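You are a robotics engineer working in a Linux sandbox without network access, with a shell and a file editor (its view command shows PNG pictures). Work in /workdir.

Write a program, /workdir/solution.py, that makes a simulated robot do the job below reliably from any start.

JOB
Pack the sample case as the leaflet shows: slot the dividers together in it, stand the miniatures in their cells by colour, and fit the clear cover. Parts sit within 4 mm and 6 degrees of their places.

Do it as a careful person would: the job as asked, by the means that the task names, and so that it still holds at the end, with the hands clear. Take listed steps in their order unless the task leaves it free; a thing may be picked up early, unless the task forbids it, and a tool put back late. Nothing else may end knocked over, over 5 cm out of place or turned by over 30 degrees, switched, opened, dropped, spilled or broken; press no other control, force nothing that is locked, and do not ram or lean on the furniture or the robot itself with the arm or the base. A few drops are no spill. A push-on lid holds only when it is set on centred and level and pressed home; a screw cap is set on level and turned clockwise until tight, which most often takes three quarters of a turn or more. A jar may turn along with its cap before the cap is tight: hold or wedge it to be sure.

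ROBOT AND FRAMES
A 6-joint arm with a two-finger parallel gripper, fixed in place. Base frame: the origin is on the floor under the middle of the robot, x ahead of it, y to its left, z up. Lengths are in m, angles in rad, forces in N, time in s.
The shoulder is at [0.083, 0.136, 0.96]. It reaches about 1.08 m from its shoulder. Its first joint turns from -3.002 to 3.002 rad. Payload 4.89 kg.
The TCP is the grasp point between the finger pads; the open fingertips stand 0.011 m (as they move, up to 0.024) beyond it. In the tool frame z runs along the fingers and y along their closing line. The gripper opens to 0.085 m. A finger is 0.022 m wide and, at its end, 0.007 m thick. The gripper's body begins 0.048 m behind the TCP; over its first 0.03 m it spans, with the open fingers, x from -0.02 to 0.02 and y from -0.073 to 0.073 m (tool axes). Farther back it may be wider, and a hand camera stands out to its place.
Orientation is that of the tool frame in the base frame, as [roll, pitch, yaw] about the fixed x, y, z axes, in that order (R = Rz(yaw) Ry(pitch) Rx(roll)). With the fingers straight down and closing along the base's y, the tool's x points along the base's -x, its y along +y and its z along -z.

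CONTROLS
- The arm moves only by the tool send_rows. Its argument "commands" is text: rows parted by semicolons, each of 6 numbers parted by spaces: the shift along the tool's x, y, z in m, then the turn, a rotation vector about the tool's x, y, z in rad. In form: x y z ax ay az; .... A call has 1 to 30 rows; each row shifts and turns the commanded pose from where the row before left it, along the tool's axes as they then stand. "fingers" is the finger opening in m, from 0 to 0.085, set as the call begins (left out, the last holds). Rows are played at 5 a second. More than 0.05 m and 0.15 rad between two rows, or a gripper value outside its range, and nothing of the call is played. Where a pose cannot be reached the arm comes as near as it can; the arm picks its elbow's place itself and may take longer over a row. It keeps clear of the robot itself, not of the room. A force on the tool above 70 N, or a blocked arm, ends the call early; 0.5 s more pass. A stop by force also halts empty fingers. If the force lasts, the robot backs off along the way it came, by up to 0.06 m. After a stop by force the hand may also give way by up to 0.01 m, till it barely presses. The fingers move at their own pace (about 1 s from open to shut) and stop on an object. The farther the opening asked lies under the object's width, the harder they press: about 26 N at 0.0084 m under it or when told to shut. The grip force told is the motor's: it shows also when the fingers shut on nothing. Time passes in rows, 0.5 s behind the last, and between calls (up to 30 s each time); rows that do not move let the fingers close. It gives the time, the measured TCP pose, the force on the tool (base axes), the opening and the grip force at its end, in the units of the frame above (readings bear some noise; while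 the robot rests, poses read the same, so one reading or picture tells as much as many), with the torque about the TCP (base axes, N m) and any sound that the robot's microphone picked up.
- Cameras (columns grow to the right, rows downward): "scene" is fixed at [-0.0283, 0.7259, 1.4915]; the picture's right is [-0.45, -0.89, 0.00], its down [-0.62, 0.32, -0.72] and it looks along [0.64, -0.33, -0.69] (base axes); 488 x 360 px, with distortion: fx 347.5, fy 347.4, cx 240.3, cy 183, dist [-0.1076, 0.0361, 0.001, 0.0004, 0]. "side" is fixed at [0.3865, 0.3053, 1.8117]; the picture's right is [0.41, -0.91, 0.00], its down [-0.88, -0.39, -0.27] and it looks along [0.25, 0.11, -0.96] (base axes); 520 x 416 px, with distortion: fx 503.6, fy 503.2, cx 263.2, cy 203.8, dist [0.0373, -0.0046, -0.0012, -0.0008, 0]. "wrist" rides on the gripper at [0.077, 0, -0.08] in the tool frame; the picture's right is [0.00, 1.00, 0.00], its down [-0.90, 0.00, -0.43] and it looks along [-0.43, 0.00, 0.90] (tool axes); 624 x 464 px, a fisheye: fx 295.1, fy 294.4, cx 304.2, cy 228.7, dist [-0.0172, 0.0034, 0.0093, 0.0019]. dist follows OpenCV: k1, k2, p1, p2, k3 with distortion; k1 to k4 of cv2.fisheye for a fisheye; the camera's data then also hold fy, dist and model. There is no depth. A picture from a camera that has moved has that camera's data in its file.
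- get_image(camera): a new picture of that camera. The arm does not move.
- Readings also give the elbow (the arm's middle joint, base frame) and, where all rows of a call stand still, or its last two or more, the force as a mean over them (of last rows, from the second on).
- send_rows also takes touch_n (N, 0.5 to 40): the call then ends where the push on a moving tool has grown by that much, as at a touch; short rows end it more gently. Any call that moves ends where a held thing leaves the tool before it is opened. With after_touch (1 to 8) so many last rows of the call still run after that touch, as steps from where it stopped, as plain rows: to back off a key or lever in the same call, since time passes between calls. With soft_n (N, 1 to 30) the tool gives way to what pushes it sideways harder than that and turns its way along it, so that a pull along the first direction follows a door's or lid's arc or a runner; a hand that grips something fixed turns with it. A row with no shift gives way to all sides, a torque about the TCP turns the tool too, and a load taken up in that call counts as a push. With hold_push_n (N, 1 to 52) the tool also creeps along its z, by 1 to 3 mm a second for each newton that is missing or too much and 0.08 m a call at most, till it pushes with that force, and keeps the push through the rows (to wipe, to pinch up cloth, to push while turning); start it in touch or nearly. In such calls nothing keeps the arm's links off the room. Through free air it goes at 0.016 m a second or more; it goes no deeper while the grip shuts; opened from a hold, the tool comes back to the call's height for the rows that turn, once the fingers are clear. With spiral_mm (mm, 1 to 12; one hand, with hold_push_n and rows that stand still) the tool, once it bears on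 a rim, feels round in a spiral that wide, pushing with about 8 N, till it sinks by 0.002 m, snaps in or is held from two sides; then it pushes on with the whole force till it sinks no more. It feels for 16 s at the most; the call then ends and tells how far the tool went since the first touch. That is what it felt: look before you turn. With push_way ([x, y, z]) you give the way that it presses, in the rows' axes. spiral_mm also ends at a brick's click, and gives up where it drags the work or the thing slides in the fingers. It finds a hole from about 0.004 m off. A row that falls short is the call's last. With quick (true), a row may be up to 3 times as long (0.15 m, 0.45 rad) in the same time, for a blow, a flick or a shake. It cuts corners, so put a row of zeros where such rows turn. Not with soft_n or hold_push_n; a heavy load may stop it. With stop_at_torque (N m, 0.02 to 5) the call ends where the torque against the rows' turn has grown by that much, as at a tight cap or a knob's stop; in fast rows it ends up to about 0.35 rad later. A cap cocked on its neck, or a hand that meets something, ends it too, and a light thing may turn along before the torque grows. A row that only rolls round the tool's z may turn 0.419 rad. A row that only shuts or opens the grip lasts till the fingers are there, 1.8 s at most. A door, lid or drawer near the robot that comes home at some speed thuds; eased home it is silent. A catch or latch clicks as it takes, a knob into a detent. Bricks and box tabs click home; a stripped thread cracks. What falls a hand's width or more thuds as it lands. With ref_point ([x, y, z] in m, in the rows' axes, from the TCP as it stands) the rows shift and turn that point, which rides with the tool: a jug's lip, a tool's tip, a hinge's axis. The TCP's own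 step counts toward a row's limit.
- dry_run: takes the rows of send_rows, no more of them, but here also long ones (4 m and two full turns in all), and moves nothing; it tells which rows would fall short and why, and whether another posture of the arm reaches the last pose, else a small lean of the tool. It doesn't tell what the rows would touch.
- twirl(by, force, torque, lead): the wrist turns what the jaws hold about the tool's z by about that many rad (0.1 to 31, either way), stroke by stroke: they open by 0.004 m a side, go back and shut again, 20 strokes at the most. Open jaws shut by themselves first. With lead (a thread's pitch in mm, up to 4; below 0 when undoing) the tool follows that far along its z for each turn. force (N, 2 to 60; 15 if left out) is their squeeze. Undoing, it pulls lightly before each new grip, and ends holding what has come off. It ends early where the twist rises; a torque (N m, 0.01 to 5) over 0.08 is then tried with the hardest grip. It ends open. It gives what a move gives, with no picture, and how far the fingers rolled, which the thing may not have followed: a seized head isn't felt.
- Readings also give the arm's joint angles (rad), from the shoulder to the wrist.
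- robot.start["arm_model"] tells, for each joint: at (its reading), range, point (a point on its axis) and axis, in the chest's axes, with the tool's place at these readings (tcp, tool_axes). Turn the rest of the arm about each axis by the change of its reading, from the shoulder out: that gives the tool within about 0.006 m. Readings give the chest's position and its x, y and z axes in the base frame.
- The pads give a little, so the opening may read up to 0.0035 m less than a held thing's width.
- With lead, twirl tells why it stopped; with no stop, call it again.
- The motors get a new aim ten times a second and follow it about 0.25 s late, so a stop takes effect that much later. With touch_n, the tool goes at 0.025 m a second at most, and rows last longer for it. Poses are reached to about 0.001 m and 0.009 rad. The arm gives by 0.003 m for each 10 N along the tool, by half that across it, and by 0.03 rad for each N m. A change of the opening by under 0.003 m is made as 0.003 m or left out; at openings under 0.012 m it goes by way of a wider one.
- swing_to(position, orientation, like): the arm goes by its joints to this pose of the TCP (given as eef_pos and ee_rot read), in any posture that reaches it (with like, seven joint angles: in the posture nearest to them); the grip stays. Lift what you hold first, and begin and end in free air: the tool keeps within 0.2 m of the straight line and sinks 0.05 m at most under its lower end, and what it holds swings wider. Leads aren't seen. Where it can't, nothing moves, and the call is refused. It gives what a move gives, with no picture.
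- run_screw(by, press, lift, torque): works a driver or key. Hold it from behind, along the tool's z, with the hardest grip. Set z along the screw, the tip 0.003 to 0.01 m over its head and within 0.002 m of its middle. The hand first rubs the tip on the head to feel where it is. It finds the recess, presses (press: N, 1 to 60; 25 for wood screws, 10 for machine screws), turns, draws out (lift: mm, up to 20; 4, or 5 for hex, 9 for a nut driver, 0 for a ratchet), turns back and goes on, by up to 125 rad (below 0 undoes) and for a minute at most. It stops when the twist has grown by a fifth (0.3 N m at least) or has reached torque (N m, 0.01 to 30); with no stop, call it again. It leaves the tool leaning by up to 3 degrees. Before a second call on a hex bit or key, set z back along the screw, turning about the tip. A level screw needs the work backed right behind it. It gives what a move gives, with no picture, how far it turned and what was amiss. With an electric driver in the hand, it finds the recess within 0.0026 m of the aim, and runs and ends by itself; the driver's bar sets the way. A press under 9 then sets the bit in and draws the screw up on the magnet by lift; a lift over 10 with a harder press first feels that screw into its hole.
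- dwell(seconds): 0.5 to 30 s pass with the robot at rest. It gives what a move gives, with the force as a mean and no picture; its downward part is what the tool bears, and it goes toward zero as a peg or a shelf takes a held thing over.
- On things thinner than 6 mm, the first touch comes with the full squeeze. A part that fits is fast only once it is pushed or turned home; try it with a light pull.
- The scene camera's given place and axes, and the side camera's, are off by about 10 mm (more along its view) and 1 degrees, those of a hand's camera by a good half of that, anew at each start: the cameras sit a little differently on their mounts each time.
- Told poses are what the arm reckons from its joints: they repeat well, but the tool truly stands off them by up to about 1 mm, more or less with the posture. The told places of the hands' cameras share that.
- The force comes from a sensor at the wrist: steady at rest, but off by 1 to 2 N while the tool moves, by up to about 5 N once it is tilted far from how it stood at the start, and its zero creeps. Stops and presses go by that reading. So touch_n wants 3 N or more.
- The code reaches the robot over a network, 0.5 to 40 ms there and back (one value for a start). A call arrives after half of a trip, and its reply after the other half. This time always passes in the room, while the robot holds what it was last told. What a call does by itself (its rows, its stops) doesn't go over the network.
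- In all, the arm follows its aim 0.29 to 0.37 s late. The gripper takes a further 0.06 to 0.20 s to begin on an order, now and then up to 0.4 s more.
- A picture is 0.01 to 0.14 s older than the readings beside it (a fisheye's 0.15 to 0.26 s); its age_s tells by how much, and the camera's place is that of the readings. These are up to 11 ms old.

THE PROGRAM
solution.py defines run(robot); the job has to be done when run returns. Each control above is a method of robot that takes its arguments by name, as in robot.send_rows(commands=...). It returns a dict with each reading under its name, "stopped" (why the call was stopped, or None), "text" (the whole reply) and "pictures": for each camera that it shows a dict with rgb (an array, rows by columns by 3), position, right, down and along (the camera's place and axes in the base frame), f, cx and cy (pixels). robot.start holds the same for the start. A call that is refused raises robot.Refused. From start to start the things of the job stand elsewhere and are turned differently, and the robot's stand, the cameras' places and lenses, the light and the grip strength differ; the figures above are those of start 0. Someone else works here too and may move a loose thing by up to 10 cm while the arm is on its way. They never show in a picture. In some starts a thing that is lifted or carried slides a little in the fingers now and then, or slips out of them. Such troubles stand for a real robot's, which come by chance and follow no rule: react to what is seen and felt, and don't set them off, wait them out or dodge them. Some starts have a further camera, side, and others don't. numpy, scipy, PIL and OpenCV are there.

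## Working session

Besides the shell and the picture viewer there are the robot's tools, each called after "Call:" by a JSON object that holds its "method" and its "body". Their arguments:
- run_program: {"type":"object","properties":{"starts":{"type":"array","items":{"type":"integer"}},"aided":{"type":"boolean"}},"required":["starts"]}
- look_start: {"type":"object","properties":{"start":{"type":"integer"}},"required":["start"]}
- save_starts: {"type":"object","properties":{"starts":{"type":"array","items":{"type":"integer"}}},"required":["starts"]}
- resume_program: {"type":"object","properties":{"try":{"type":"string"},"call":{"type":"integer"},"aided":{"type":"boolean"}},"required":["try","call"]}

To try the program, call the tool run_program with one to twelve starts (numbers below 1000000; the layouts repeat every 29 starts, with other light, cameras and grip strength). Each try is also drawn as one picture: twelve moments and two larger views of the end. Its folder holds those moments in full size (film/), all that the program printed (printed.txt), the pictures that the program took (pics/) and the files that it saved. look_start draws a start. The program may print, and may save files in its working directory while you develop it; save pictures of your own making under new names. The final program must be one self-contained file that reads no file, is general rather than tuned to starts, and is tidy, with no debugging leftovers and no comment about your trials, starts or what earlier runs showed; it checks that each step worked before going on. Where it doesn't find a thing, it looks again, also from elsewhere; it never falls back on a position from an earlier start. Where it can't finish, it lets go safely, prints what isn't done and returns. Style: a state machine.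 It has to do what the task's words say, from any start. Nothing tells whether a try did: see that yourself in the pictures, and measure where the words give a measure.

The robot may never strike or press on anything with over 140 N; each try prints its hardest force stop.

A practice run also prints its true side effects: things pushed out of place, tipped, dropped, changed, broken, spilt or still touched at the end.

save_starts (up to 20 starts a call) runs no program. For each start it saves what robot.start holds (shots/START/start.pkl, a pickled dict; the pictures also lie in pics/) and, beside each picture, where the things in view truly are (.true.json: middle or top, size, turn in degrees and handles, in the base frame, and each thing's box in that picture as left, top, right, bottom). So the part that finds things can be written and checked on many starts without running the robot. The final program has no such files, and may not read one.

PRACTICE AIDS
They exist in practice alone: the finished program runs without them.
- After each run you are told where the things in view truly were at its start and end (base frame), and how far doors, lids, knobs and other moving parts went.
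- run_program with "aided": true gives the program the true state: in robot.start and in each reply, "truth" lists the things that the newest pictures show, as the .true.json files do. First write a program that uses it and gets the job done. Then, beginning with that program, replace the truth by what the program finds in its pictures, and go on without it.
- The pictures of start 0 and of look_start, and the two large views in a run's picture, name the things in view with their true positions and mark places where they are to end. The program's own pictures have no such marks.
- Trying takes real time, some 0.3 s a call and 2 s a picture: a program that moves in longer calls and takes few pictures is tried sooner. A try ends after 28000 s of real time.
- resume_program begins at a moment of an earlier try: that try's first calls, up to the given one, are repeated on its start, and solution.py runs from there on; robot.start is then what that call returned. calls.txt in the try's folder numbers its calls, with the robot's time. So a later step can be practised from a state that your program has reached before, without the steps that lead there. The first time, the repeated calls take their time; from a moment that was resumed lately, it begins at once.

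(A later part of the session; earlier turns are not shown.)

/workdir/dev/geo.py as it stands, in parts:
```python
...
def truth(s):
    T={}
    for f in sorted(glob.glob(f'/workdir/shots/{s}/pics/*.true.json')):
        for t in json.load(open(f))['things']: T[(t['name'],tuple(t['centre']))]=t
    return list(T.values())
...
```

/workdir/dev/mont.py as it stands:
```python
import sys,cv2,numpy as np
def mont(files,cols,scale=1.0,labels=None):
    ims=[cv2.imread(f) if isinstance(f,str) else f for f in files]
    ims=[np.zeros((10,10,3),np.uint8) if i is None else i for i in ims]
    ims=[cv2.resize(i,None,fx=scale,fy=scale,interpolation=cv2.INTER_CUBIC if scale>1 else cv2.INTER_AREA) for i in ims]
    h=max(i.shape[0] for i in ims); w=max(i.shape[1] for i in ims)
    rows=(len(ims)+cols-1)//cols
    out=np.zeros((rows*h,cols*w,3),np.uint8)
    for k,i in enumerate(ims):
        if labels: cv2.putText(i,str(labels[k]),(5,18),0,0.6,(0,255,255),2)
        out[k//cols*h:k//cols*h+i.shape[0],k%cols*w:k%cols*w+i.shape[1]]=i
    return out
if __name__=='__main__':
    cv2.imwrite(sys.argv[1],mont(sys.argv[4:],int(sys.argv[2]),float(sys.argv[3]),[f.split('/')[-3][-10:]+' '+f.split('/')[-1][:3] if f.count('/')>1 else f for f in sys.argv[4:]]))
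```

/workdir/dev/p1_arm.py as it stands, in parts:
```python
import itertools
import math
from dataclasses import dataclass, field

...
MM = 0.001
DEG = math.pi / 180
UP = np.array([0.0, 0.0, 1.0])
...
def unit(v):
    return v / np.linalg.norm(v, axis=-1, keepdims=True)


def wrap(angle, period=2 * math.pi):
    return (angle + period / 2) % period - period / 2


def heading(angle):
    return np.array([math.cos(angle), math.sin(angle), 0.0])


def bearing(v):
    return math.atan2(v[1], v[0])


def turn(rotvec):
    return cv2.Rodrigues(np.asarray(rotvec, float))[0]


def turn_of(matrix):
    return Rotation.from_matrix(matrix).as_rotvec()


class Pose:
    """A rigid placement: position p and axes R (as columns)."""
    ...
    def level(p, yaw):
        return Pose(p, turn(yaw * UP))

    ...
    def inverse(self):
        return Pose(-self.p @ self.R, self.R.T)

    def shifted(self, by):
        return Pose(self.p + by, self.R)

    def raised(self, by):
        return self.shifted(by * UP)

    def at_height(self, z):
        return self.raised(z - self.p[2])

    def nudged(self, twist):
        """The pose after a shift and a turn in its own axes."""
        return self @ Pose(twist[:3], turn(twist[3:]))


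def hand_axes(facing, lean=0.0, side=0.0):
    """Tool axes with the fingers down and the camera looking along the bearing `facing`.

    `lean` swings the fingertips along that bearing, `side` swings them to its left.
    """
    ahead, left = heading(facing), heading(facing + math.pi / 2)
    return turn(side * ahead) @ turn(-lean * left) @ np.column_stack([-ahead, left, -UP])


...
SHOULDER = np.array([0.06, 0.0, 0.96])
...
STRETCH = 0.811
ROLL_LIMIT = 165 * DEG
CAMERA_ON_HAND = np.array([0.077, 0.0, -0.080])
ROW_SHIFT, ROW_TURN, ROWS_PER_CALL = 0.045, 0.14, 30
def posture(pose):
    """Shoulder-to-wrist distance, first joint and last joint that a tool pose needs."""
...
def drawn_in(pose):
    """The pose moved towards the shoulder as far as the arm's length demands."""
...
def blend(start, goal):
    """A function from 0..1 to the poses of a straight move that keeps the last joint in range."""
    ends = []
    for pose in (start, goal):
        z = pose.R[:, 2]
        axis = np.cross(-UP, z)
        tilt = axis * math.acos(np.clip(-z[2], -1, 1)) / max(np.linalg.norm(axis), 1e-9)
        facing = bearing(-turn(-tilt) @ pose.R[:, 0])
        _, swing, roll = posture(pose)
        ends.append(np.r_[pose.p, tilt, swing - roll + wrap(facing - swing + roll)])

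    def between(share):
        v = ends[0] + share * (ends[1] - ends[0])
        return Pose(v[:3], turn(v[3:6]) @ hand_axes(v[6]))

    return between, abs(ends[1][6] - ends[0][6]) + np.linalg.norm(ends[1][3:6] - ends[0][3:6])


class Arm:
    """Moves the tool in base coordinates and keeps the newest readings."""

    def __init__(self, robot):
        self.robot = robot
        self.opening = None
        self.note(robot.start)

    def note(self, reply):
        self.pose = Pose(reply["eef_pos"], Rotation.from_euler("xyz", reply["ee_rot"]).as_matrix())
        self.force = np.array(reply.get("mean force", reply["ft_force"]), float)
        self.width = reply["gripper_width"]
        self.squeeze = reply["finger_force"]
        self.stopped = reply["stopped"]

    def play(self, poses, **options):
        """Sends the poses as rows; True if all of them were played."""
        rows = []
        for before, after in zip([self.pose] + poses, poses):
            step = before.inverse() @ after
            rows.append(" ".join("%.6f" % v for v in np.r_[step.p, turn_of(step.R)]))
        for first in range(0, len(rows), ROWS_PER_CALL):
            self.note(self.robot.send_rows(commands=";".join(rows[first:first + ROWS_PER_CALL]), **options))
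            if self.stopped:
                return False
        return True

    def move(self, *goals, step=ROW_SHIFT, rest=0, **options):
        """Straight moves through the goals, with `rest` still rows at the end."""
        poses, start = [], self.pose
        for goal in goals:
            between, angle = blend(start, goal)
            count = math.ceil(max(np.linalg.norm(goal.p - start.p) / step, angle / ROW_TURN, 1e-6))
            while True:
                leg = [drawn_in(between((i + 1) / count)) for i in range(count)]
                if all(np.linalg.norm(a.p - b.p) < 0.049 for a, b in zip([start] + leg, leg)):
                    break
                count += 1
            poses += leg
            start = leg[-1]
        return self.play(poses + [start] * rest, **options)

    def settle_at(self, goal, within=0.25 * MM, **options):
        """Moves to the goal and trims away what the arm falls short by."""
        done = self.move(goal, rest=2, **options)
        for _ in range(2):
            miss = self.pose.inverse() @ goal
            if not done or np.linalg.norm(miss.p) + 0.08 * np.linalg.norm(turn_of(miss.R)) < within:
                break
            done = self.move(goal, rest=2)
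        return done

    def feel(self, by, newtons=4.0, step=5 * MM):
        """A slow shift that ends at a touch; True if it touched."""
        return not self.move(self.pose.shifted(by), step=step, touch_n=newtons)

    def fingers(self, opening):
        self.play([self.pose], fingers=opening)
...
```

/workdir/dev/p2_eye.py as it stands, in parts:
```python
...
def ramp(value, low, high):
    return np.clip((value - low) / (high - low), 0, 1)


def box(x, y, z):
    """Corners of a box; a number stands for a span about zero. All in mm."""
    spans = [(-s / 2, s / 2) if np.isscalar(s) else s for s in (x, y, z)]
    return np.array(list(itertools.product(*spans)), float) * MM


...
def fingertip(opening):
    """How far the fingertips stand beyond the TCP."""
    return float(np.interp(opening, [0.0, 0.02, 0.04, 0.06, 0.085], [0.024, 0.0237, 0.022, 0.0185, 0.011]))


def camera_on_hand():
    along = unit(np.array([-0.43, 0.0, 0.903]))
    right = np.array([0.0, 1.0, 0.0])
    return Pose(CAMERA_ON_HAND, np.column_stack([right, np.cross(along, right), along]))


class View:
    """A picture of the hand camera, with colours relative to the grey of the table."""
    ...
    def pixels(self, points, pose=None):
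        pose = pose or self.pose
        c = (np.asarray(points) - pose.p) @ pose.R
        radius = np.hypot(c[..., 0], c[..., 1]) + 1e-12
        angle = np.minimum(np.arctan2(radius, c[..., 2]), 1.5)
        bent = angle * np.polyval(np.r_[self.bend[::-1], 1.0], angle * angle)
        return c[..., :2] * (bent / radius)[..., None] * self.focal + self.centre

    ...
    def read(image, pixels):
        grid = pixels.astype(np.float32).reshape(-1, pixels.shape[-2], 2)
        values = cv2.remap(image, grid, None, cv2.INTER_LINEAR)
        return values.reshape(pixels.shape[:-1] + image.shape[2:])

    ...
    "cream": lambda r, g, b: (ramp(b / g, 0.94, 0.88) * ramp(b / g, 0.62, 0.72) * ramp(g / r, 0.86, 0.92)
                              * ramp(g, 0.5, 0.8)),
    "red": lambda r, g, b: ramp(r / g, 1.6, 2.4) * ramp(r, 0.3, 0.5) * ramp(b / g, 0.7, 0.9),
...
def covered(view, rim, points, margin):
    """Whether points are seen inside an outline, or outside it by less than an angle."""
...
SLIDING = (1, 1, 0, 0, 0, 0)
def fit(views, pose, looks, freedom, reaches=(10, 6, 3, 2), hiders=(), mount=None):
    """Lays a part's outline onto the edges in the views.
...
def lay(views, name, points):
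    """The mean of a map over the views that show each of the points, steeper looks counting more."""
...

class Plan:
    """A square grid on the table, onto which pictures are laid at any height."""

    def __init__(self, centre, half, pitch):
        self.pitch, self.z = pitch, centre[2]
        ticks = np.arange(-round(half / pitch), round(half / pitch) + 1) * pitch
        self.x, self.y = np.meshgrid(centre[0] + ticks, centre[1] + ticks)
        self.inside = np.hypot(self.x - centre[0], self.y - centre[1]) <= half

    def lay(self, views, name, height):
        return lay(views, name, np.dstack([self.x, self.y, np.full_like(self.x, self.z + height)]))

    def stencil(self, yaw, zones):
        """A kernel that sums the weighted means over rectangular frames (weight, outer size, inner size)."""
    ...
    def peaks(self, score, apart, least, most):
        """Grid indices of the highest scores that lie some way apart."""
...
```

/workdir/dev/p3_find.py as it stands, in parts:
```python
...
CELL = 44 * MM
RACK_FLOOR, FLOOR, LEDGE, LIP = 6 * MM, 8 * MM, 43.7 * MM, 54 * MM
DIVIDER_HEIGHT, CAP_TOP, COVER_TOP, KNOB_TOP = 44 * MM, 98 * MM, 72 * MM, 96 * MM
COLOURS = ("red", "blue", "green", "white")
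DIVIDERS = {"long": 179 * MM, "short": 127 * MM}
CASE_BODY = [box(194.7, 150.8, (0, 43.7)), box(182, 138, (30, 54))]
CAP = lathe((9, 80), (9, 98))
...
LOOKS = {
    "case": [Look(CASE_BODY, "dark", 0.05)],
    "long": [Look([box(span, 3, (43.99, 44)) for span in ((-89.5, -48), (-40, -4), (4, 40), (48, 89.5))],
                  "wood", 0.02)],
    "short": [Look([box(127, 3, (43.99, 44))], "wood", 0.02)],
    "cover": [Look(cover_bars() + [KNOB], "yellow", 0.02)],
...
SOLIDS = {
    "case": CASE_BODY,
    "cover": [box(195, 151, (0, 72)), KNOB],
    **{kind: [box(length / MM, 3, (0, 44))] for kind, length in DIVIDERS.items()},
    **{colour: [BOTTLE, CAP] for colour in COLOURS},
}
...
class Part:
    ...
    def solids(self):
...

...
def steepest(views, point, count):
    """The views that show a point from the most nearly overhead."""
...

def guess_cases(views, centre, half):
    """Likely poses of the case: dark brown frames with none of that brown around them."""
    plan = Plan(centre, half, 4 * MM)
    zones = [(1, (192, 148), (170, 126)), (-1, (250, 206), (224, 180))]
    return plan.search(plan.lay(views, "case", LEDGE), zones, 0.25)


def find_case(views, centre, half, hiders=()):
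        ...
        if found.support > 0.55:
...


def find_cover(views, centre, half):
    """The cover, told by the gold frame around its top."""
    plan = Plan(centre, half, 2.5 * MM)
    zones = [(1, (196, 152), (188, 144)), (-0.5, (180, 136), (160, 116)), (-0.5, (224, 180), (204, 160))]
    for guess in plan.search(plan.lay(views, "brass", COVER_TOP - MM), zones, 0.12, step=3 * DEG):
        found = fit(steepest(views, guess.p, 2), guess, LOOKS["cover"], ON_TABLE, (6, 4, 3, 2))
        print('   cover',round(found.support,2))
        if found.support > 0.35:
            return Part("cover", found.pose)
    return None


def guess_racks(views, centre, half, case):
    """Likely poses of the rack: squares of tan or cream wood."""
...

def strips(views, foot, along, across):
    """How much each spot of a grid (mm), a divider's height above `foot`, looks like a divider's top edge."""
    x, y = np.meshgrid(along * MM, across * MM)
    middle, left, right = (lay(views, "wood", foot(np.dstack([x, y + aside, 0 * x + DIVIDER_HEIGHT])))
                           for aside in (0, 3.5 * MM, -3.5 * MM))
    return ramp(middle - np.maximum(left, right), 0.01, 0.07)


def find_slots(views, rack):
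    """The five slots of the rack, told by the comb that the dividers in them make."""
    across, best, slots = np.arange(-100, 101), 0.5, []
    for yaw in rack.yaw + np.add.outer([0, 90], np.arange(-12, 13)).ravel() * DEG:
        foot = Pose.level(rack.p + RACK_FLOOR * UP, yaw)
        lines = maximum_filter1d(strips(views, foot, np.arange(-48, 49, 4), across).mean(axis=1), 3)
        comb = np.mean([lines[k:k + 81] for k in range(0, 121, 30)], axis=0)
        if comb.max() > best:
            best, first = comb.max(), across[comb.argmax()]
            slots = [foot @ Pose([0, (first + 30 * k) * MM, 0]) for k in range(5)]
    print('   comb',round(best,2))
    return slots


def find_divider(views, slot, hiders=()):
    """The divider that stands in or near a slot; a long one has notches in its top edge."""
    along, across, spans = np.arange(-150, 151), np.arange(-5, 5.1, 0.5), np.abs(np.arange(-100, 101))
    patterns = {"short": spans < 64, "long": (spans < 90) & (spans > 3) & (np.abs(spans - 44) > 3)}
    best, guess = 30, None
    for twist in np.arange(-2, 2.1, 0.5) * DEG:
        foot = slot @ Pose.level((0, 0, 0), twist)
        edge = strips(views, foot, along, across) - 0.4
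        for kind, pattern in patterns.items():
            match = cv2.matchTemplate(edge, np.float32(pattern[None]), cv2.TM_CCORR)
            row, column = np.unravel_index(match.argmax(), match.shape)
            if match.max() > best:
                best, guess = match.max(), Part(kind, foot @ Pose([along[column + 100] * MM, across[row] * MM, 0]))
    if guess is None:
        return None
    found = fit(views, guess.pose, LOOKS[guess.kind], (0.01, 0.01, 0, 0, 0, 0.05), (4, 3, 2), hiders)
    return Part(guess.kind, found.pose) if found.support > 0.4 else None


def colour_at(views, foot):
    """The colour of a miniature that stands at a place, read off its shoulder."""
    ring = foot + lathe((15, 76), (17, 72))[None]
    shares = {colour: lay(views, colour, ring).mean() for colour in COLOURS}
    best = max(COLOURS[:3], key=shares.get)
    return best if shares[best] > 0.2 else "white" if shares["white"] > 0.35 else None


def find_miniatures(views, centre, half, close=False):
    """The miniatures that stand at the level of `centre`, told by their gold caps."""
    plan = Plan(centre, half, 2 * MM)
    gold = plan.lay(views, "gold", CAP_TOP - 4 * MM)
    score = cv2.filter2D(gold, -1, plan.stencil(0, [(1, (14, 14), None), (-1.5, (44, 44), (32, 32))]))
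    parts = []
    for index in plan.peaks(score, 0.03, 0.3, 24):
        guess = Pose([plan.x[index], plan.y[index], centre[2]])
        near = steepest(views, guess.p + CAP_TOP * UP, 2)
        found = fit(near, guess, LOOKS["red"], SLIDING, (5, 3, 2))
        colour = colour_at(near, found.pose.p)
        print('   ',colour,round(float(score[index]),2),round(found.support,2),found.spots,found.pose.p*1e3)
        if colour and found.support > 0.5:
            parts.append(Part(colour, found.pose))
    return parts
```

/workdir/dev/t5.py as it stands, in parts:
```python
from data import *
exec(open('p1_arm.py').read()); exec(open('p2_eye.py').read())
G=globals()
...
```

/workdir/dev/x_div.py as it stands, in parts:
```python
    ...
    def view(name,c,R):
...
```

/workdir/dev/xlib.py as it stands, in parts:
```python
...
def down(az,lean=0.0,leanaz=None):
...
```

```bash
cd /workdir/dev; python3 - <<'E'
s=open('p1_arm.py').read()
# blend: keep a held part level
s=s.replace("ends.append(np.r_[pose.p, tilt, swing - roll + wrap(facing - swing + roll)])","ends.append(np.r_[pose.p, turn(-facing * UP) @ tilt, swing - roll + wrap(facing - swing + roll)])")
s=s.replace("return Pose(v[:3], turn(v[3:6]) @ hand_axes(v[6]))","return Pose(v[:3], turn(v[6] * UP) @ turn(v[3:6]) @ hand_axes(0.0))")
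a=s.index('class Arm:')
s=s[:a]+'''class Arm:
    """Moves the tool in base coordinates and keeps the newest readings."""

    def __init__(self, robot):
        self.robot = robot
        self.note(robot.start)
        self.aim = self.pose

    def note(self, reply):
        self.pose = Pose(reply["eef_pos"], Rotation.from_euler("xyz", reply["ee_rot"]).as_matrix())
        self.force = np.array(reply.get("mean force", reply["ft_force"]), float)
        self.width = reply["gripper_width"]
        self.stopped = reply["stopped"]

    def play(self, poses, **options):
        """Sends the poses as rows; True if the tool came to the last of them."""
        for first in range(0, len(poses), ROWS_PER_CALL):
            batch = poses[first:first + ROWS_PER_CALL]
            rows = [before.to(after) for before, after in zip([self.aim] + batch, batch)]
            self.note(self.robot.send_rows(commands=";".join(" ".join("%.6f" % v for v in row) for row in rows),
                                           **options))
            miss = batch[-1].to(self.pose)
            gap = np.linalg.norm(miss[:3]) + 0.1 * np.linalg.norm(miss[3:])
            if self.stopped or gap > 12 * MM:
                self.aim = self.pose
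                return False
            self.aim = batch[-1].nudged(miss * (1.0 if gap > 2.5 * MM else 0.3))
        return True

    def move(self, *goals, step=ROW_SHIFT, rest=0, **options):
        """Straight moves through the goals, with `rest` still rows at the end."""
        poses, start = [], self.aim
        for goal in goals:
            between, angle = blend(start, goal)
            count = math.ceil(max(np.linalg.norm(goal.p - start.p) / step, angle / ROW_TURN, 1e-6))
            for count in range(count, 4 * count):
                leg = [drawn_in(between((i + 1) / count)) for i in range(count)]
                if all(np.linalg.norm(a.p - b.p) < 0.049 for a, b in zip([start] + leg, leg)):
                    break
            poses += leg
            start = leg[-1]
        return self.play(poses + [start] * rest, **options)

    def feel(self, goal, newtons=5.0, step=5 * MM):
        """A slow move that ends at a touch; True if it touched."""
        return not self.move(goal, step=step, touch_n=newtons)

    def fingers(self, opening):
        self.play([self.aim], fingers=opening)
'''
s=s.replace('''        return self @ Pose(twist[:3], turn(twist[3:]))
''','''        return self @ Pose(twist[:3], turn(twist[3:]))

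    def to(self, other):
        """The shift and turn in its own axes that lead to another pose."""
        step = self.inverse() @ other
        return np.r_[step.p, turn_of(step.R)]
''')
s=s.replace("def hand_axes(facing, lean=0.0, side=0.0):","def hand_axes(facing, lean=0.0):").replace('''looking along the bearing `facing`.

    `lean` swings the fingertips along that bearing, `side` swings them to its left.
    """''','''looking along `facing`; `lean` swings the tips that way."""''').replace("turn(side * ahead) @ ","")
s=s.replace("from dataclasses import dataclass, field","from dataclasses import dataclass")
open('p1_arm.py','w').write(s)

s=open('p2_eye.py').read()
s=s.replace('''    def __init__(self, centre, half, pitch):''','''    def __init__(self, centre, radius, pitch, margin=0.14):''').replace("ticks = np.arange(-round(half / pitch), round(half / pitch) + 1) * pitch","count = round((radius + margin) / pitch)\n        ticks = np.arange(-count, count + 1) * pitch").replace("self.y - centre[1]) <= half","self.y - centre[1]) <= radius")
s=s.replace('''* ramp(g, 0.5, 0.8)),''','''* ramp(g, 0.3, 0.5)),''')
s=s.replace('''class Plan:''','''def shown(views, points):
    """1 at the points that one of the views shows."""
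    return np.max([view.read(view.clear, view.pixels(points)) for view in views], axis=0)


class Plan:''')
open('p2_eye.py','w').write(s)

s=open('p3_find.py').read()
s=s.replace('centre, half','centre, radius')
a=s.index('def find_divider('); b=s.index('def colour_at(')
s=s[:a]+'''def find_divider(views, slot):
    """The divider that stands in or near a slot; a long one is cream and has notches in its top edge."""
    along, across, spans = np.arange(-150, 151), np.arange(-5, 5.1, 0.5), np.abs(np.arange(-100, 101))
    middle = slot(np.stack(np.meshgrid(along[110:190] * MM, across * MM, DIVIDER_HEIGHT), axis=-1)[:, :, 0])
    cream = lay(views, "cream", middle).sum(axis=1) / (shown(views, middle).sum(axis=1) + 5)
    kind = "long" if cream.max() > 0.4 else "short"
    pattern = spans < 64 if kind == "short" else (spans < 90) & (spans > 3) & (np.abs(spans - 44) > 3)
    best, guess = 20, None
    for twist in np.arange(-2, 2.1, 0.5) * DEG:
        foot = slot @ Pose.level((0, 0, 0), twist)
        match = cv2.matchTemplate(strips(views, foot, along, across), np.float32(pattern[None]), cv2.TM_CCORR)
        row, column = np.unravel_index(match.argmax(), match.shape)
        if match.max() > best:
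            best, guess = match.max(), foot @ Pose([along[column + 100] * MM, across[row] * MM, 0])
    if guess is None:
        return None
    found = fit(views, guess, LOOKS[kind], (0.01, 0.01, 0, 0, 0, 0.05), (5, 3, 2))
    return Part(kind, found.pose) if found.support > 0.4 else None


'''+s[b:]
a=s.index('def strips('); b=s.index('def find_slots(')
s=s[:a]+'''def strips(views, foot, along, across):
    """How much each spot of a grid (mm) above `foot` looks like a divider's top edge; 0 where it is hidden."""
    x, y = np.meshgrid(along * MM, across * MM)
    grids = [foot(np.dstack([x, y + aside, 0 * x + DIVIDER_HEIGHT])) for aside in (0, 3.5 * MM, -3.5 * MM)]
    middle, left, right = (lay(views, "wood", grid) for grid in grids)
    seen = np.min([shown(views, grid) for grid in grids], axis=0) > 0.99
    return (ramp(middle - np.maximum(left, right), 0.01, 0.07) - 0.4) * seen


'''+s[b:]
s=s.replace('np.arange(-100, 101), 0.5, []','np.arange(-100, 101), 0.2, []').replace("    print('   comb',round(best,2))\n","").replace("        print('   cover',round(found.support,2))\n","")
a=s.index('def find_miniatures(')
s=s[:a]+'''def find_miniatures(views, centre, radius):
    """The miniatures that stand at the level of `centre`, told by their gold caps."""
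    plan = Plan(centre, radius, 2 * MM, 0.03)
    gold = plan.lay(views, "gold", CAP_TOP - 4 * MM)
    score = cv2.filter2D(gold, -1, plan.stencil(0, [(1, (14, 14), None), (-1.5, (44, 44), (32, 32))]))
    parts = []
    for index in plan.peaks(score, 0.03, 0.3, 24):
        guess = Pose([plan.x[index], plan.y[index], centre[2]])
        near = steepest(views, guess.p + CAP_TOP * UP, 2)
        found = fit(near, guess, LOOKS["red"], SLIDING, (6, 4, 3, 2))
        colour = colour_at(near, found.pose.p)
        if colour and found.support > 0.35:
            parts.append(Part(colour, found.pose))
    return parts
'''
s=s.replace('''    "case": CASE_BODY,
''','''    "case": [box(195, 151, (0, 8))] + [box(195, (64 * side, 75.5 * side), (0, 54)) for side in (-1, 1)]
    + [box((86.5 * side, 97.5 * side), 151, (0, 54)) for side in (-1, 1)],
''')
open('p3_find.py','w').write(s)
E
cat > p4_plan.py <<'E'


# ---------------------------------------------------------------- choosing grasps

def hand_points(opening):
    """Points that fill the two finger pads, and points that fill the rest of the hand."""
    def filled(*spans):
        corners = box(*spans)
        ticks = [np.linspace(low, high, 2 + int((high - low) / (7 * MM)))
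                 for low, high in zip(corners.min(axis=0), corners.max(axis=0))]
        return np.stack(np.meshgrid(*ticks), axis=-1).reshape(-1, 3)

    def paired(points):
        return np.vstack([points, points * [1, -1, 1]])

    half, tip = opening / 2 / MM, fingertip(opening) / MM
    links = [filled(27, (half, half + 16), (tip - 46, tip - 38)), filled(27, (half, half + 31), (-48, tip - 45)),
             filled(27, (half, 47), (-48, -36))]
    body = [filled(40, 146, (-80, -48)), filled(80, 80, (-190, -75)), filled((-68, -30), 50, (-120, -75)),
            filled((55, 102), 40, (-115, -70)), filled(120, 120, (-200, -190))]
    return paired(filled(22, (half, half + 8), (tip - 38, tip))), np.vstack([paired(np.vstack(links))] + body)


class Roofs:
    """How high the known things stand over each place of the table."""
    PITCH, SIZE = 2 * MM, 1.3

    def __init__(self, parts, table):
        self.heights = np.full((round(2 * self.SIZE / self.PITCH),) * 2, table, np.float32)
        for solid in sorted((solid for part in parts for solid in part.solids()), key=lambda s: s[:, 2].max()):
            cv2.fillConvexPoly(self.heights, cv2.convexHull(self.cells(solid)), float(solid[:, 2].max()))
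        self.heights = cv2.dilate(self.heights, np.ones((3, 3), np.uint8))

    def cells(self, points):
        return np.clip(np.round((points[:, :2] + self.SIZE) / self.PITCH), 0, len(self.heights) - 1).astype(np.int32)

    def headroom(self, points):
        cells = self.cells(points)
        return float((points[:, 2] - self.heights[cells[:, 1], cells[:, 0]]).min())


@dataclass
class Grasp:
    hand: Pose
    hold: Pose


# How thick each kind of part is where it is held, and how far the fingers open around it.
THICKNESS = {"long": 3 * MM, "short": 3 * MM, "cover": 14 * MM, **{colour: 18 * MM for colour in COLOURS}}
OPENING = {"long": 16 * MM, "short": 16 * MM, "cover": 34 * MM, **{colour: 31 * MM for colour in COLOURS}}


def pinch(point, facing, lean, depth):
    """The hand with its axis through a point and its closed fingertips `depth` beyond it."""
    axes = hand_axes(facing, lean)
    return Pose(point + (depth - fingertip(0.01)) * axes[:, 2], axes)


def grasps(part):
    """Ways to take a part, each with what speaks against it."""
    outward = bearing(part.pose.p - SHOULDER)
    if part.kind in DIVIDERS:
        offsets = (0, 22, -22, 60, -60) if part.kind == "long" else (0, 44, -44)
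        for flip, lean, offset, depth, sway in itertools.product(
                (0, math.pi), (0, 10, -10, -20, -28, -35, -42), offsets, (24, 13), (0, 3, -3, 5.5, -5.5)):
            swayed = part.pose @ Pose(R=turn([sway * DEG, 0, 0]))
            grip = pinch(np.array([offset, 0, 44 - depth / 2]) * MM, flip, lean * DEG, depth / 2 * MM)
            cost = (abs(lean) / 10 + abs(offset) / 20 + (depth < 20) * 1.5 + abs(sway) / 2
                    + 0.1 * abs(wrap(part.pose.yaw + flip - outward)))
            yield cost, Grasp(swayed @ grip, grip.inverse())
    elif part.kind == "cover":
        for flip, lean in itertools.product((0, math.pi), (0, -15, -30)):
            grip = pinch(88 * MM * UP, flip, lean * DEG, (13 + lean / 6) * MM)
            yield abs(lean) + abs(wrap(part.pose.yaw + flip - outward)), Grasp(part.pose @ grip, grip.inverse())
    else:
        for swing, lean in itertools.product(range(-165, 180, 15), (0, 10, 20, -20, -28, -35, -42, -48, -54)):
            slope = abs(lean) * DEG
            height = 91 + 4 * math.sin(slope)
            depth = (height - 81.5 - 11 * math.sin(slope)) / math.cos(slope)
            grip = pinch(height * MM * UP, 0.0, lean * DEG, depth * MM)
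            yield (abs(lean) / 5 + abs(swing) / 90,
                   Grasp(Pose.level(part.pose.p, outward + swing * DEG) @ grip, grip.inverse()))


def turned_alike(kind, pose):
    """All the poses in which a part of this kind looks the same."""
    return [pose @ Pose.level((0, 0, 0), yaw * DEG) for yaw in range(0, 360, 15 if kind in COLOURS else 180)]


def shortfall(hand, points, roofs, lift):
    """By how much a hand pose lacks reach or room; 0 if it is fine."""
    lack = 0.0
    for pose in (hand, hand.raised(lift)):
        stretch, _, roll = posture(pose)
        lack += 3 * max(0.0, stretch - STRETCH, 0.25 - stretch) + 0.2 * max(0.0, abs(roll) - ROLL_LIMIT)
    return lack if lack > 0.02 else lack + max(0.0, MM - roofs.headroom(hand(points)))


def best_seat(kind, place, hold, roofs):
    """Of the poses that fill a place, the handiest for a part held this way, and its shortfall."""
    points = np.vstack(hand_points(OPENING[kind]))

    def handiness(seat):
        stretch, _, roll = posture(seat @ hold.inverse())
        return stretch + 0.03 * abs(roll)

    best = None
    for seat in sorted(turned_alike(kind, place), key=handiness):
        lack = shortfall(seat @ hold.inverse(), points, roofs, 0.06)
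        if best is None or lack < best[1]:
            best = seat, lack
        if lack == 0:
            break
    return best


def best_grasp(part, place, roofs):
    """The plainest grasp that has reach and room both where the part is and where it goes, and its shortfall."""
    points, best = np.vstack(hand_points(OPENING[part.kind])), None
    for _, grasp in sorted(grasps(part), key=lambda option: option[0]):
        lack = shortfall(grasp.hand, points, roofs, 0.04)
        if best is None or lack < best[1]:
            lack += best_seat(part.kind, place, grasp.hold, roofs)[1]
            if best is None or lack < best[1]:
                best = grasp, lack
        if best[1] == 0:
            break
    return best
E
cat > t8.py <<'E'
from data import *
import time,sys,geo
for f in ('p1_arm','p2_eye','p3_find','p4_plan'): exec(open(f+'.py').read())
def desc(g):
    z=g.hold.inverse(); return '%d'%round(math.degrees(math.acos(min(1,-z.R[2,2])))*(1 if z.R[2,0]<0 else -1)), z(np.array([0,0,0.012]))
for s in range(29):
    T=geo.truth(s); parts=[]
    seen=set()
    for t in T:
        c=np.array(t['centre']); k=t['name'].split()[0].replace('sample','case')
        if k not in SOLIDS or (k,tuple(np.round(c,2))) in seen: continue
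        seen.add((k,tuple(np.round(c,2)))); c[2]=0.746 if k in DIVIDERS else 0.74; parts.append(Part(k,Pose.level(c,t['yaw']*DEG)))
    case=[p for p in parts if p.kind=='case'][0]; out=[]; t0=time.time()
    for p in parts:
        if p.kind=='case': continue
        place=case.pose@(Pose([0,0.022,FLOOR]) if p.kind=='long' else Pose.level([0.044,0,FLOOR],math.pi/2) if p.kind=='short' else Pose([0.066,0.044,FLOOR]))
        g,lack=best_grasp(p,place,Roofs([q for q in parts if q is not p],0.74)); l,o=desc(g)
        if l!='0' or lack or p.kind=='long':
            sw=math.degrees(math.asin((g.hand@g.hold).R[2,1]))
            out.append('%s:%s%s%s'%(p.kind[:2],l,'/%d/%d/%d'%(round(o[0]*1e3),round(o[2]*1e3),round(sw)) if p.kind in DIVIDERS else '',' LACK %.1f'%(lack*1e3) if lack else ''))
    print(s,' '.join(out),round(time.time()-t0,1))
E
python3 t8.py
```

```text
0 lo:10/0/32/0 lo:-28/0/32/0 0.5
1 lo:0/0/32/0 lo:10/0/32/0 bl:10 wh:20 0.5
2 lo:0/0/32/0 lo:0/0/32/0 wh:10 0.5
3 lo:10/0/32/0 lo:-28/0/32/0 0.4
4 lo:0/0/32/0 lo:0/0/32/0 0.3
5 lo:0/0/32/0 lo:0/0/32/0 wh:10 0.3
6 lo:0/0/32/0 lo:0/0/32/0 bl:10 0.3
7 lo:-20/0/32/0 lo:-28/0/32/6 bl:10 gr:10 wh:10 0.4
8 lo:0/0/32/0 lo:10/-22/32/0 0.3
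9 lo:0/0/32/0 lo:0/0/32/0 0.3
10 lo:0/0/32/0 lo:0/0/32/0 0.3
11 lo:10/0/32/0 lo:-28/0/32/0 0.3
12 lo:0/0/32/0 lo:0/0/32/0 wh:10 0.3
13 lo:10/0/32/0 lo:-28/0/32/0 0.3
14 lo:0/0/32/0 lo:0/0/32/0 0.3
15 lo:-20/0/32/0 lo:-28/0/32/6 re:10 bl:10 wh:-35 0.4
16 lo:-20/0/32/0 lo:-28/0/32/6 bl:-28 gr:10 wh:20 0.4
17 lo:10/0/32/0 lo:-28/0/32/3 bl:20 wh:-28 0.4
18 lo:0/0/32/0 lo:10/0/32/0 bl:10 wh:10 0.3
19 lo:0/0/32/0 lo:0/0/32/0 0.3
20 lo:-20/0/32/0 lo:-28/0/32/6 gr:10 wh:20 0.4
21 lo:0/0/32/0 lo:10/-22/32/0 0.3
22 lo:0/0/32/0 lo:0/0/32/0 wh:10 0.3
23 lo:0/0/32/0 lo:0/0/32/0 wh:10 0.3
24 lo:0/0/32/0 lo:10/0/32/0 bl:10 wh:-35 0.4
25 lo:0/0/32/0 lo:0/0/32/0 0.3
26 lo:0/0/32/0 lo:10/0/32/0 0.3
27 lo:10/0/32/0 lo:-28/0/32/0 wh:20 0.3
28 lo:0/0/32/0 lo:10/0/32/0 wh:-28 0.4
```

```bash
cd /workdir/dev; cat > p5_job.py <<'E'


# ---------------------------------------------------------------- the job

# The leaflet's steps in their order: what goes in, and where in the case.
STEPS = ([("long", Pose([0, row * CELL, FLOOR])) for row in (-0.5, 0.5)]
         + [("short", Pose.level([column * CELL, 0, FLOOR], math.pi / 2)) for column in (0, -1, 1)]
         + [(colour, Pose([(column - 1.5) * CELL, row * CELL, FLOOR]))
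            for column, colour in enumerate(COLOURS) for row in (-1, 0, 1)]
         + [("cover", Pose([0, 0, LEDGE]))])
NAMES = {"long": "long divider", "short": "short divider", "cover": "cover",
         **{colour: colour + " miniature" for colour in COLOURS}}

TABLE_HEIGHT = 0.74
WORK_RADIUS = 0.6
CARRY_HEIGHT = 0.12


class GiveUp(Exception):
    pass


class Packer:
    """The state machine: each state is a method that returns the next state."""

    def __init__(self, robot):
        self.robot, self.arm = robot, Arm(robot)
        scene = robot.start["pictures"]["scene"]
        eye, along = np.array(scene["position"]), np.array(scene["along"])
        self.middle = eye + along * (TABLE_HEIGHT - eye[2]) / along[2]
        self.mount = self.case = self.slots = None
        self.overview, self.loose, self.done = [], [], set()
        self.step = self.part = self.grasp = self.hold = self.seat = None
        self.tries = collections.Counter()

    def work(self):
        state = self.survey
        try:
            while state:
                state = state()
        except (GiveUp, self.robot.Refused) as trouble:
            print("Cannot finish:", trouble)
        self.withdraw()
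        missing = [NAMES[kind] for step, (kind, _) in enumerate(STEPS) if step not in self.done]
        print("Not in place: " + ", ".join(missing) if missing else "The case is packed and covered.")

    # ------------------------------------------------------------ helpers

    @property
    def table(self):
        return self.middle[2]

    @property
    def place(self):
        return self.case.pose @ STEPS[self.step][1]

    def packed(self):
        return [Part(STEPS[step][0], self.case.pose @ STEPS[step][1]) for step in self.done]

    def others(self):
        return [part for part in [self.case] + self.packed() + self.loose if part is not self.part]

    def attempt(self, what, most):
        """Counts the goes at something within the present step; returns how many came before."""
        self.tries[self.step, what] += 1
        if self.tries[self.step, what] > most:
            raise GiveUp("too many tries to " + what)
        return self.tries[self.step, what] - 1

    def holding(self):
        return -3.5 * MM < self.arm.width - THICKNESS[self.part.kind] < 3 * MM and self.arm.width > 1.5 * MM

    def hanging(self, hand):
        """How far the lowest point of the hand, or of what it holds, lies under the TCP."""
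        solids = Part(self.part.kind, hand @ self.hold).solids() if self.hold else []
        return max([0.03] + [hand.p[2] - solid[:, 2].min() for solid in solids])

    def travel(self, goal, **options):
        """Up, across and down, well above the things and keeping to the near side of the table."""
        ends = [pose.at_height(max(pose.p[2], self.table + CARRY_HEIGHT + self.hanging(pose)))
                for pose in (self.arm.aim, goal)]
        outward = [(pose.p - SHOULDER) * [1, 1, 0] for pose in ends]
        radii = [np.linalg.norm(way) for way in outward]
        far = int(radii[1] > radii[0])
        corner = ends[far].shifted(-unit(outward[far]) * max(0.0, abs(radii[1] - radii[0]) - 0.1))
        return self.arm.move(ends[0], corner, ends[1], goal, rest=2, **options)

    def look(self):
        picture = self.robot.get_image(camera="wrist")["pictures"]["wrist"]
        return View(picture, self.arm.pose, self.arm.width, self.mount)

    def look_from(self, eye, facing, lean):
        axes = hand_axes(facing, lean)
        self.travel(Pose(eye - axes @ CAMERA_ON_HAND, axes), fingers=0.085)
        return self.look()

    def look_down_on(self, point, facing, height=0.25):
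        return self.look_from(point * [1, 1, 0] - 0.03 * heading(facing) + (self.table + height) * UP, facing, -8 * DEG)

    def renew(self, kinds, parts):
        self.loose = [part for part in self.loose if part.kind not in kinds] + [part for part in parts if part]

    def notice_miniatures(self, views, centre, radius):
        """Brings the list of loose miniatures up to date for what the views show around a place."""
        def apart(part):
            return (all(part.apart(other.pose.p) > 0.03 for other in self.packed() if other.kind in COLOURS)
                    and all(part.apart(other.pose.p) > 0.09 for other in self.loose if other.kind == "cover"))

        def unseen(part):
            return (all(part.apart(other.pose.p) > 0.03 for other in seen)
                    and (part.apart(centre) > radius - 0.01 or shown(views, part.pose(CAP)).min() < 1))

        seen = list(filter(apart, find_miniatures(views, centre, radius)))
        self.renew(COLOURS, seen + [part for part in self.loose if part.kind in COLOURS and unseen(part)])

    def notice_case(self, views, carried=()):
        """Brings the case's pose up to date; False if the views don't show it."""
        hiders = [solid for part in self.packed() + self.loose if part.kind in COLOURS for solid in part.solids()[:1]]
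        hiders += carried
        found = fit(views, self.case.pose, LOOKS["case"], (0.01, 0.01, 0, 0, 0, 0.05), (8, 4, 2, 2), hiders)
        if found.support < 0.7 or found.spread[:2].max() > MM:
            found = find_case(views, self.case.pose.p, 0.15, carried)
        if found:
            self.case = Part("case", min(turned_alike("case", found.pose),
                                         key=lambda pose: abs(wrap(pose.yaw - self.case.pose.yaw))))
        return bool(found)

    def ease_down(self, hand, newtons=5.0):
        """Lowers the hand until it bears on something; returns how far above the given pose that is."""
        if not self.arm.feel(hand.raised(3 * MM), newtons):
            self.arm.feel(hand.raised(-4 * MM), newtons, step=1.5 * MM)
        return self.arm.pose.p[2] - hand.p[2]

    def let_go(self):
        self.arm.fingers(OPENING[self.part.kind])
        self.hold = None
        self.arm.move(self.arm.aim.raised(0.05), step=0.025, rest=2)

    def withdraw(self):
        outward = bearing(self.middle - SHOULDER)
        self.travel(Pose(SHOULDER + 0.45 * heading(outward) + 0.12 * UP, hand_axes(outward)))

    # ------------------------------------------------------------ finding the things

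    def survey(self):
        """Sweeps the camera across the table, each time along another arc."""
        turn_number = self.attempt("find everything", 5)
        outward, radius = bearing(self.middle - SHOULDER), math.hypot(*(self.middle - SHOULDER)[:2])
        radius += (-0.06, 0.02, -0.14)[turn_number % 3]
        swings = (-0.4, 0.0, 0.4) if turn_number == 0 else (-0.55, -0.18, 0.18, 0.5)
        self.overview = [self.look_from(SHOULDER * [1, 1, 0] + radius * heading(outward + swing)
                                        + (self.table + 0.43) * UP, outward + swing, -6 * DEG) for swing in swings]
        return self.take_stock if self.mount else self.calibrate

    def calibrate(self):
        """Looks at the case from five sides, which tells both its pose and the camera's seat on the hand."""
        for guess in guess_cases(self.overview, self.middle, WORK_RADIUS)[:2]:
            outward = bearing(guess.p - SHOULDER)
            ahead = outward + wrap(guess.yaw - outward, math.pi / 2)
            views = [self.look_from(guess.p - back * heading(ahead + swing * DEG) + height * UP,
                                    ahead + swing * DEG, lean * DEG)
                     for swing, lean, back, height in ((90, 0, 0.04, 0.235), (0, 0, 0.04, 0.235), (0, 30, 0.16, 0.2),
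                                                       (0, -20, -0.04, 0.255), (-90, 0, 0.04, 0.235))]
            found = fit(views, guess, LOOKS["case"], (1, 1, 0.002, 0, 0, 1), (24, 14, 8, 4, 2, 2),
                        mount=camera_on_hand())
            if found.support > 0.7:
                self.mount, self.middle[2] = found.mount, found.pose.p[2]
                self.case = Part("case", min(turned_alike("case", found.pose),
                                             key=lambda pose: pose.R[:, 0] @ heading(outward + math.pi / 2)))
                for view in self.overview:
                    view.pose = view.hand @ self.mount
                return self.take_stock
        return self.survey

    def take_stock(self):
        """Finds the case and all the parts that are still to go in."""
        if not self.notice_case(self.overview):
            return self.survey
        self.renew(["cover"], [find_cover(self.overview, self.middle, WORK_RADIUS)])
        self.renew(COLOURS, [])
        self.notice_miniatures(self.overview, self.middle, WORK_RADIUS)
        if any(kind in DIVIDERS for step, (kind, _) in enumerate(STEPS) if step not in self.done):
            return self.read_rack
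        return self.choose

    def read_rack(self):
        """Finds the rack's slots once, and the dividers that stand in them."""
        for rack in [self.slots[2]] if self.slots else guess_racks(self.overview, self.middle, WORK_RADIUS,
                                                                  self.case.pose):
            view = self.look_down_on(rack.p, bearing(rack.p - SHOULDER), 0.25 + 0.02 * self.attempt("read the rack", 8))
            self.slots = self.slots or find_slots([view], rack)
            if self.slots:
                self.renew(DIVIDERS, [find_divider([view], slot) for slot in self.slots])
                break
        return self.choose

    # ------------------------------------------------------------ fetching a part

    def choose(self):
        """Takes up the leaflet's next step, with the nearest part that suits it."""
        self.step = min(set(range(len(STEPS))) - self.done, default=None)
        if self.step is None:
            return None
        suitable = [part for part in self.loose if part.kind == STEPS[self.step][0]]
        if not suitable:
            return self.survey
        self.part = min(suitable, key=lambda part: part.apart(self.place.p))
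        return self.approach

    def approach(self):
        """Hovers over the part and looks whether it is still where it was seen."""
        self.attempt("reach the " + NAMES[self.part.kind], 8)
        kind, expected = self.part.kind, self.part.pose
        self.grasp, _ = best_grasp(self.part, self.place, Roofs(self.others(), self.table))
        self.travel(self.grasp.hand.raised(0.05), fingers=OPENING[kind])
        views = [self.look()]
        if kind in COLOURS:
            self.notice_miniatures(views, expected.p, 0.14)
        else:
            self.loose.remove(self.part)
            found = find_cover(views, expected.p, 0.12) if kind == "cover" else find_divider(views, expected)
            self.renew([], [found])
        there = [part for part in self.loose if part.kind == kind and part.apart(expected.p) < 0.01]
        if not there:
            return self.choose
        self.part = there[0]
        if kind not in COLOURS:
            self.part.pose = min(turned_alike(kind, self.part.pose), key=lambda pose: abs(wrap(pose.yaw - expected.yaw)))
        else:
            self.part.pose = Pose(self.part.pose.p, expected.R)
        self.grasp.hand = self.part.pose @ expected.inverse() @ self.grasp.hand
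        return self.take

    def take(self):
        """Comes down around the part, shuts the fingers and lifts it clear."""
        hand = self.grasp.hand
        self.arm.move(hand.raised(0.035))
        if self.arm.feel(hand):
            self.arm.move(hand.raised(0.05))
            return self.approach
        self.arm.fingers(0.0)
        if not self.holding():
            self.let_go()
            return self.approach
        self.loose.remove(self.part)
        slip = (self.arm.pose.inverse() @ hand @ self.grasp.hold).p - self.grasp.hold.p
        self.hold = self.grasp.hold.shifted(slip * [1, 0, 1])
        self.arm.move(self.arm.aim.raised(0.02), step=0.01)
        return self.carry

    def carry(self):
        """Brings the part over its place and looks at the case and at how the part sits in the fingers."""
        self.attempt("bring the " + NAMES[self.part.kind] + " to the case", 6)
        kind, expected = self.part.kind, self.place
        self.seat, _ = best_seat(kind, expected, self.hold, Roofs(self.others(), self.table))
        over = self.seat.at_height(self.table + (LIP + 0.015 if kind in DIVIDERS else CARRY_HEIGHT))
        arrived = self.holding() and self.travel(over @ self.hold.inverse())
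        if not self.holding():
            return self.recover
        if not arrived:
            return self.carry
        views = [self.look()]
        carried = Part(kind, self.arm.pose @ self.hold)
        if not self.notice_case(views, [carried.pose(piece) for piece in LOOKS[kind][0].pieces]
                                if kind == "cover" else carried.solids()):
            return self.survey
        if np.linalg.norm(self.place.p - expected.p) > 0.01:
            return self.carry
        self.seat = self.place @ expected.inverse() @ self.seat
        if kind in DIVIDERS:
            found = fit(views, carried.pose, LOOKS[kind], (0.005, 0.001, 0, 0, 0, 0.02), (8, 4, 2, 2))
            self.hold = self.arm.pose.inverse() @ found.pose
            return self.slot_in
        if kind == "cover":
            found = fit(views, carried.pose, LOOKS[kind], (0.005, 0.002, 0.003, 0.02, 0.05, 0.02), (8, 4, 2, 2))
            self.hold = self.arm.pose.inverse() @ found.pose
            return self.fit_cover
        return self.stand_in

    def recover(self):
        raise GiveUp("dropped")

    # ------------------------------------------------------------ putting it in

    def slot_in(self):
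        """Dips one end of the divider into the case, nudges it against the wall, levels it and lets it down."""
        half, inverse = DIVIDERS[self.part.kind] / 2, self.hold.inverse()
        end = 1 if (self.attempt("slot the divider in", 6) + self.step) % 2 else -1

        def tipped(out, lead, trail):
            corner = Pose([end * (half + out * MM), 0, LIP - FLOOR + lead * MM],
                          turn([0, end * (trail - lead) * MM / (2 * half), 0]))
            return self.seat @ corner @ Pose([-end * half, 0, 0]) @ inverse

        self.arm.move(tipped(-2, 4, 12))
        blocked = self.arm.feel(tipped(-2, -4, 4), step=2 * MM)
        if not blocked:
            self.arm.move(tipped(1.5, -4, 4), step=1.2 * MM)
            blocked = self.arm.feel(tipped(2, -4, -4), step=1.5 * MM)
        if blocked:
            self.arm.move(self.arm.aim.raised(0.012), step=0.006)
            return self.carry
        for along, aside in ((1.5, 0), (0.5, 0), (2.5, 0), (1.5, 1), (1.5, -1)):
            seat = self.seat @ Pose([end * along * MM, aside * MM, 0])
            self.arm.move((seat @ inverse).at_height(self.arm.aim.p[2]))
            if self.ease_down(seat @ inverse, 6.0) < 2.5 * MM or not self.holding():
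                break
        self.case.pose = self.case.pose.shifted(seat.p - self.seat.p)
        self.let_go()
        return self.press_divider

    def press_divider(self):
        """Presses on the divider's top edge with shut fingers, which also tells whether it is right down."""
        top = self.place([CELL / 2 if self.part.kind == "long" else 0, 0, DIVIDER_HEIGHT])
        outward = bearing(top - SHOULDER)
        hand = pinch(top, outward + wrap(self.place.yaw - outward, math.pi), 0.0, 0.0)
        self.arm.move(hand.raised(0.045), fingers=0.0, rest=3)
        high = self.ease_down(hand, 8.0)
        self.arm.move(hand.raised(0.05))
        if abs(high) > 2.5 * MM:
            raise GiveUp("divider high %.4f" % high)
        self.done.add(self.step)
        return self.choose

    def stand_in(self):
        """Lets the miniature down into its cell."""
        hand = self.seat @ self.hold.inverse()
        self.arm.move(hand.at_height(self.arm.aim.p[2]))
        high = self.ease_down(hand)
        if not self.holding():
            return self.recover
        if high > 0.015:
            self.arm.move(hand.raised(CARRY_HEIGHT))
            return self.carry
        self.let_go()
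        return self.check_miniature

    def check_miniature(self):
        views = [self.look()]
        self.notice_case(views, Part(self.part.kind, self.place).solids()[:1])
        there = find_miniatures(views, self.place.p, 0.025)
        if there and there[0].kind == self.part.kind and there[0].apart(self.place.p) < 2.5 * MM:
            self.done.add(self.step)
        else:
            self.renew([], there)
        return self.choose

    def fit_cover(self):
        """Lets the cover down over the case's lip and presses it home."""
        hand = self.seat @ self.hold.inverse()
        self.arm.move(hand.at_height(self.arm.aim.p[2]))
        high = self.ease_down(hand)
        self.arm.play([self.arm.aim] * 8, hold_push_n=20.0)
        self.arm.move(hand.raised(0.001), step=0.003)
        self.let_go()
        return self.check_cover

    def check_cover(self):
        views = [self.look()]
        found = fit(views, self.place, LOOKS["cover"], (0.005, 0.005, 0.005, 0.03, 0.03, 0.03), (8, 4, 2, 2))
        self.done.add(self.step)
        return self.choose


def run(robot):
    Packer(robot).work()
E
sed -i 's/^import itertools/import collections\nimport itertools/' p1_arm.py
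cat > devtail.py <<'E'


# ======== development only
import pickle, time, traceback
np.set_printoptions(suppress=True,linewidth=200,precision=2)
_notes=open('notes.txt','a')
def note(*a): print(*a,file=_notes,flush=True)
class Recorder:
    def __init__(s, robot):
        s._r = robot; s.start = robot.start; s.Refused = robot.Refused; s.log = [('start', {}, robot.start)]; s.n = 0; s.state=''; s.pics=0
    def __getattr__(s, name):
        f = getattr(s._r, name)
        def call(**kw):
            if name=='get_image': s.pics+=1; s.tag('%d'%s.pics); note('  PIC',s.pics)
            r = f(**kw); s.n += 1; s.log.append((name, kw, r))
            if 'eef_pos' in r:
                snd=[l for l in r['text'].split('\n') if any(w in l.lower() for w in ('sound','heard','click','thud'))]
                note('  #%d'%s.n,'t%.0f'%r['clock'],kw.get('commands','').count(';')+1,{k:v for k,v in kw.items() if k!='commands'} or '',np.round(np.array(r['eef_pos'])*1e3,1),'F',np.array(r.get('mean force',r['ft_force'])),'w%.1f'%(r['gripper_width']*1e3),(r['stopped'] or '')[:70],*snd)
            return r
        return call
    def tag(s, name, **kw): s.log.append(('tag', dict(kw, name=name), None))
    def dump(s): pickle.dump(s.log, open('log.pkl', 'wb'))
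_fit=fit
def fit(views,pose,looks,*a,**k):
    r=_fit(views,pose,looks,*a,**k); name=[n for n,l in LOOKS.items() if l is looks]; d=pose.to(r.pose)*1e3
    if name!=['red']: note('    fit',name and name[0],'%.2f'%r.support,r.spots,np.round(d,1),'sp',np.round(r.spread[:2]*1e3,2))
    return r
def _wrap(name):
    f=getattr(Packer,name)
    def g(s,*a,**k):
        r=f(s,*a,**k); note('    %s ->'%name,'%.1f mm'%(r*1e3) if isinstance(r,float) else r); return r
    setattr(Packer,name,g)
for _n in ('ease_down',): _wrap(_n)
_fm=find_miniatures
def find_miniatures(views,centre,radius):
    r=_fm(views,centre,radius); note('    minis',[(p.kind[0],tuple(np.round((p.pose.p-centre)[:2]*1e3,1).tolist())) for p in sorted(r,key=lambda p:p.apart(centre))[:3]],len(r)); return r
_seq=[]
def _state(name):
    f=getattr(Packer,name)
    def g(s):
        note('STATE',name,s.step,s.part and s.part.kind); _seq.append((name,s.step))
        P=lambda p:p and (p.p,p.R)
        s.robot.log.append(('state',dict(name=name,step=s.step,hold=P(s.hold),mount=P(s.mount),case=s.case and P(s.case.pose),seat=P(s.seat),table=s.table,kind=s.part and s.part.kind,done=set(s.done),loose=[(p.kind,P(p.pose)) for p in s.loose]),None))
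        return f(s)
    setattr(Packer,name,g)
_src=[n for n,f in vars(Packer).items() if callable(f) and f.__code__.co_argcount==1 and n not in ('work','packed','others','holding','look','let_go','withdraw') and f.__name__!='g']
for _n in _src: _state(_n)
def run(robot):
    robot=Recorder(robot); t=time.time()
    try: Packer(robot).work()
    except Exception: note(traceback.format_exc()); print(traceback.format_exc()[-600:])
    finally: robot.dump()
    c=collections.Counter(_seq); print('calls',robot.n,'pics',robot.pics,'real %.0f'%(time.time()-t),'repeats',{'%s%s'%k:v for k,v in c.items() if v>1})
E
cat > mk.sh <<'E'
#!/bin/sh
cd /workdir/dev; if [ "$1" = final ]; then cat p1_arm.py p2_eye.py p3_find.py p4_plan.py p5_job.py > ../solution.py; else cat p1_arm.py p2_eye.py p3_find.py p4_plan.py p5_job.py devtail.py > ../solution.py; fi; cd /workdir/tmp; python3 -c "exec(open('../solution.py').read())" && wc -l ../solution.py
E
chmod +x mk.sh; ./mk.sh
```

```text
1227 ../solution.py
```

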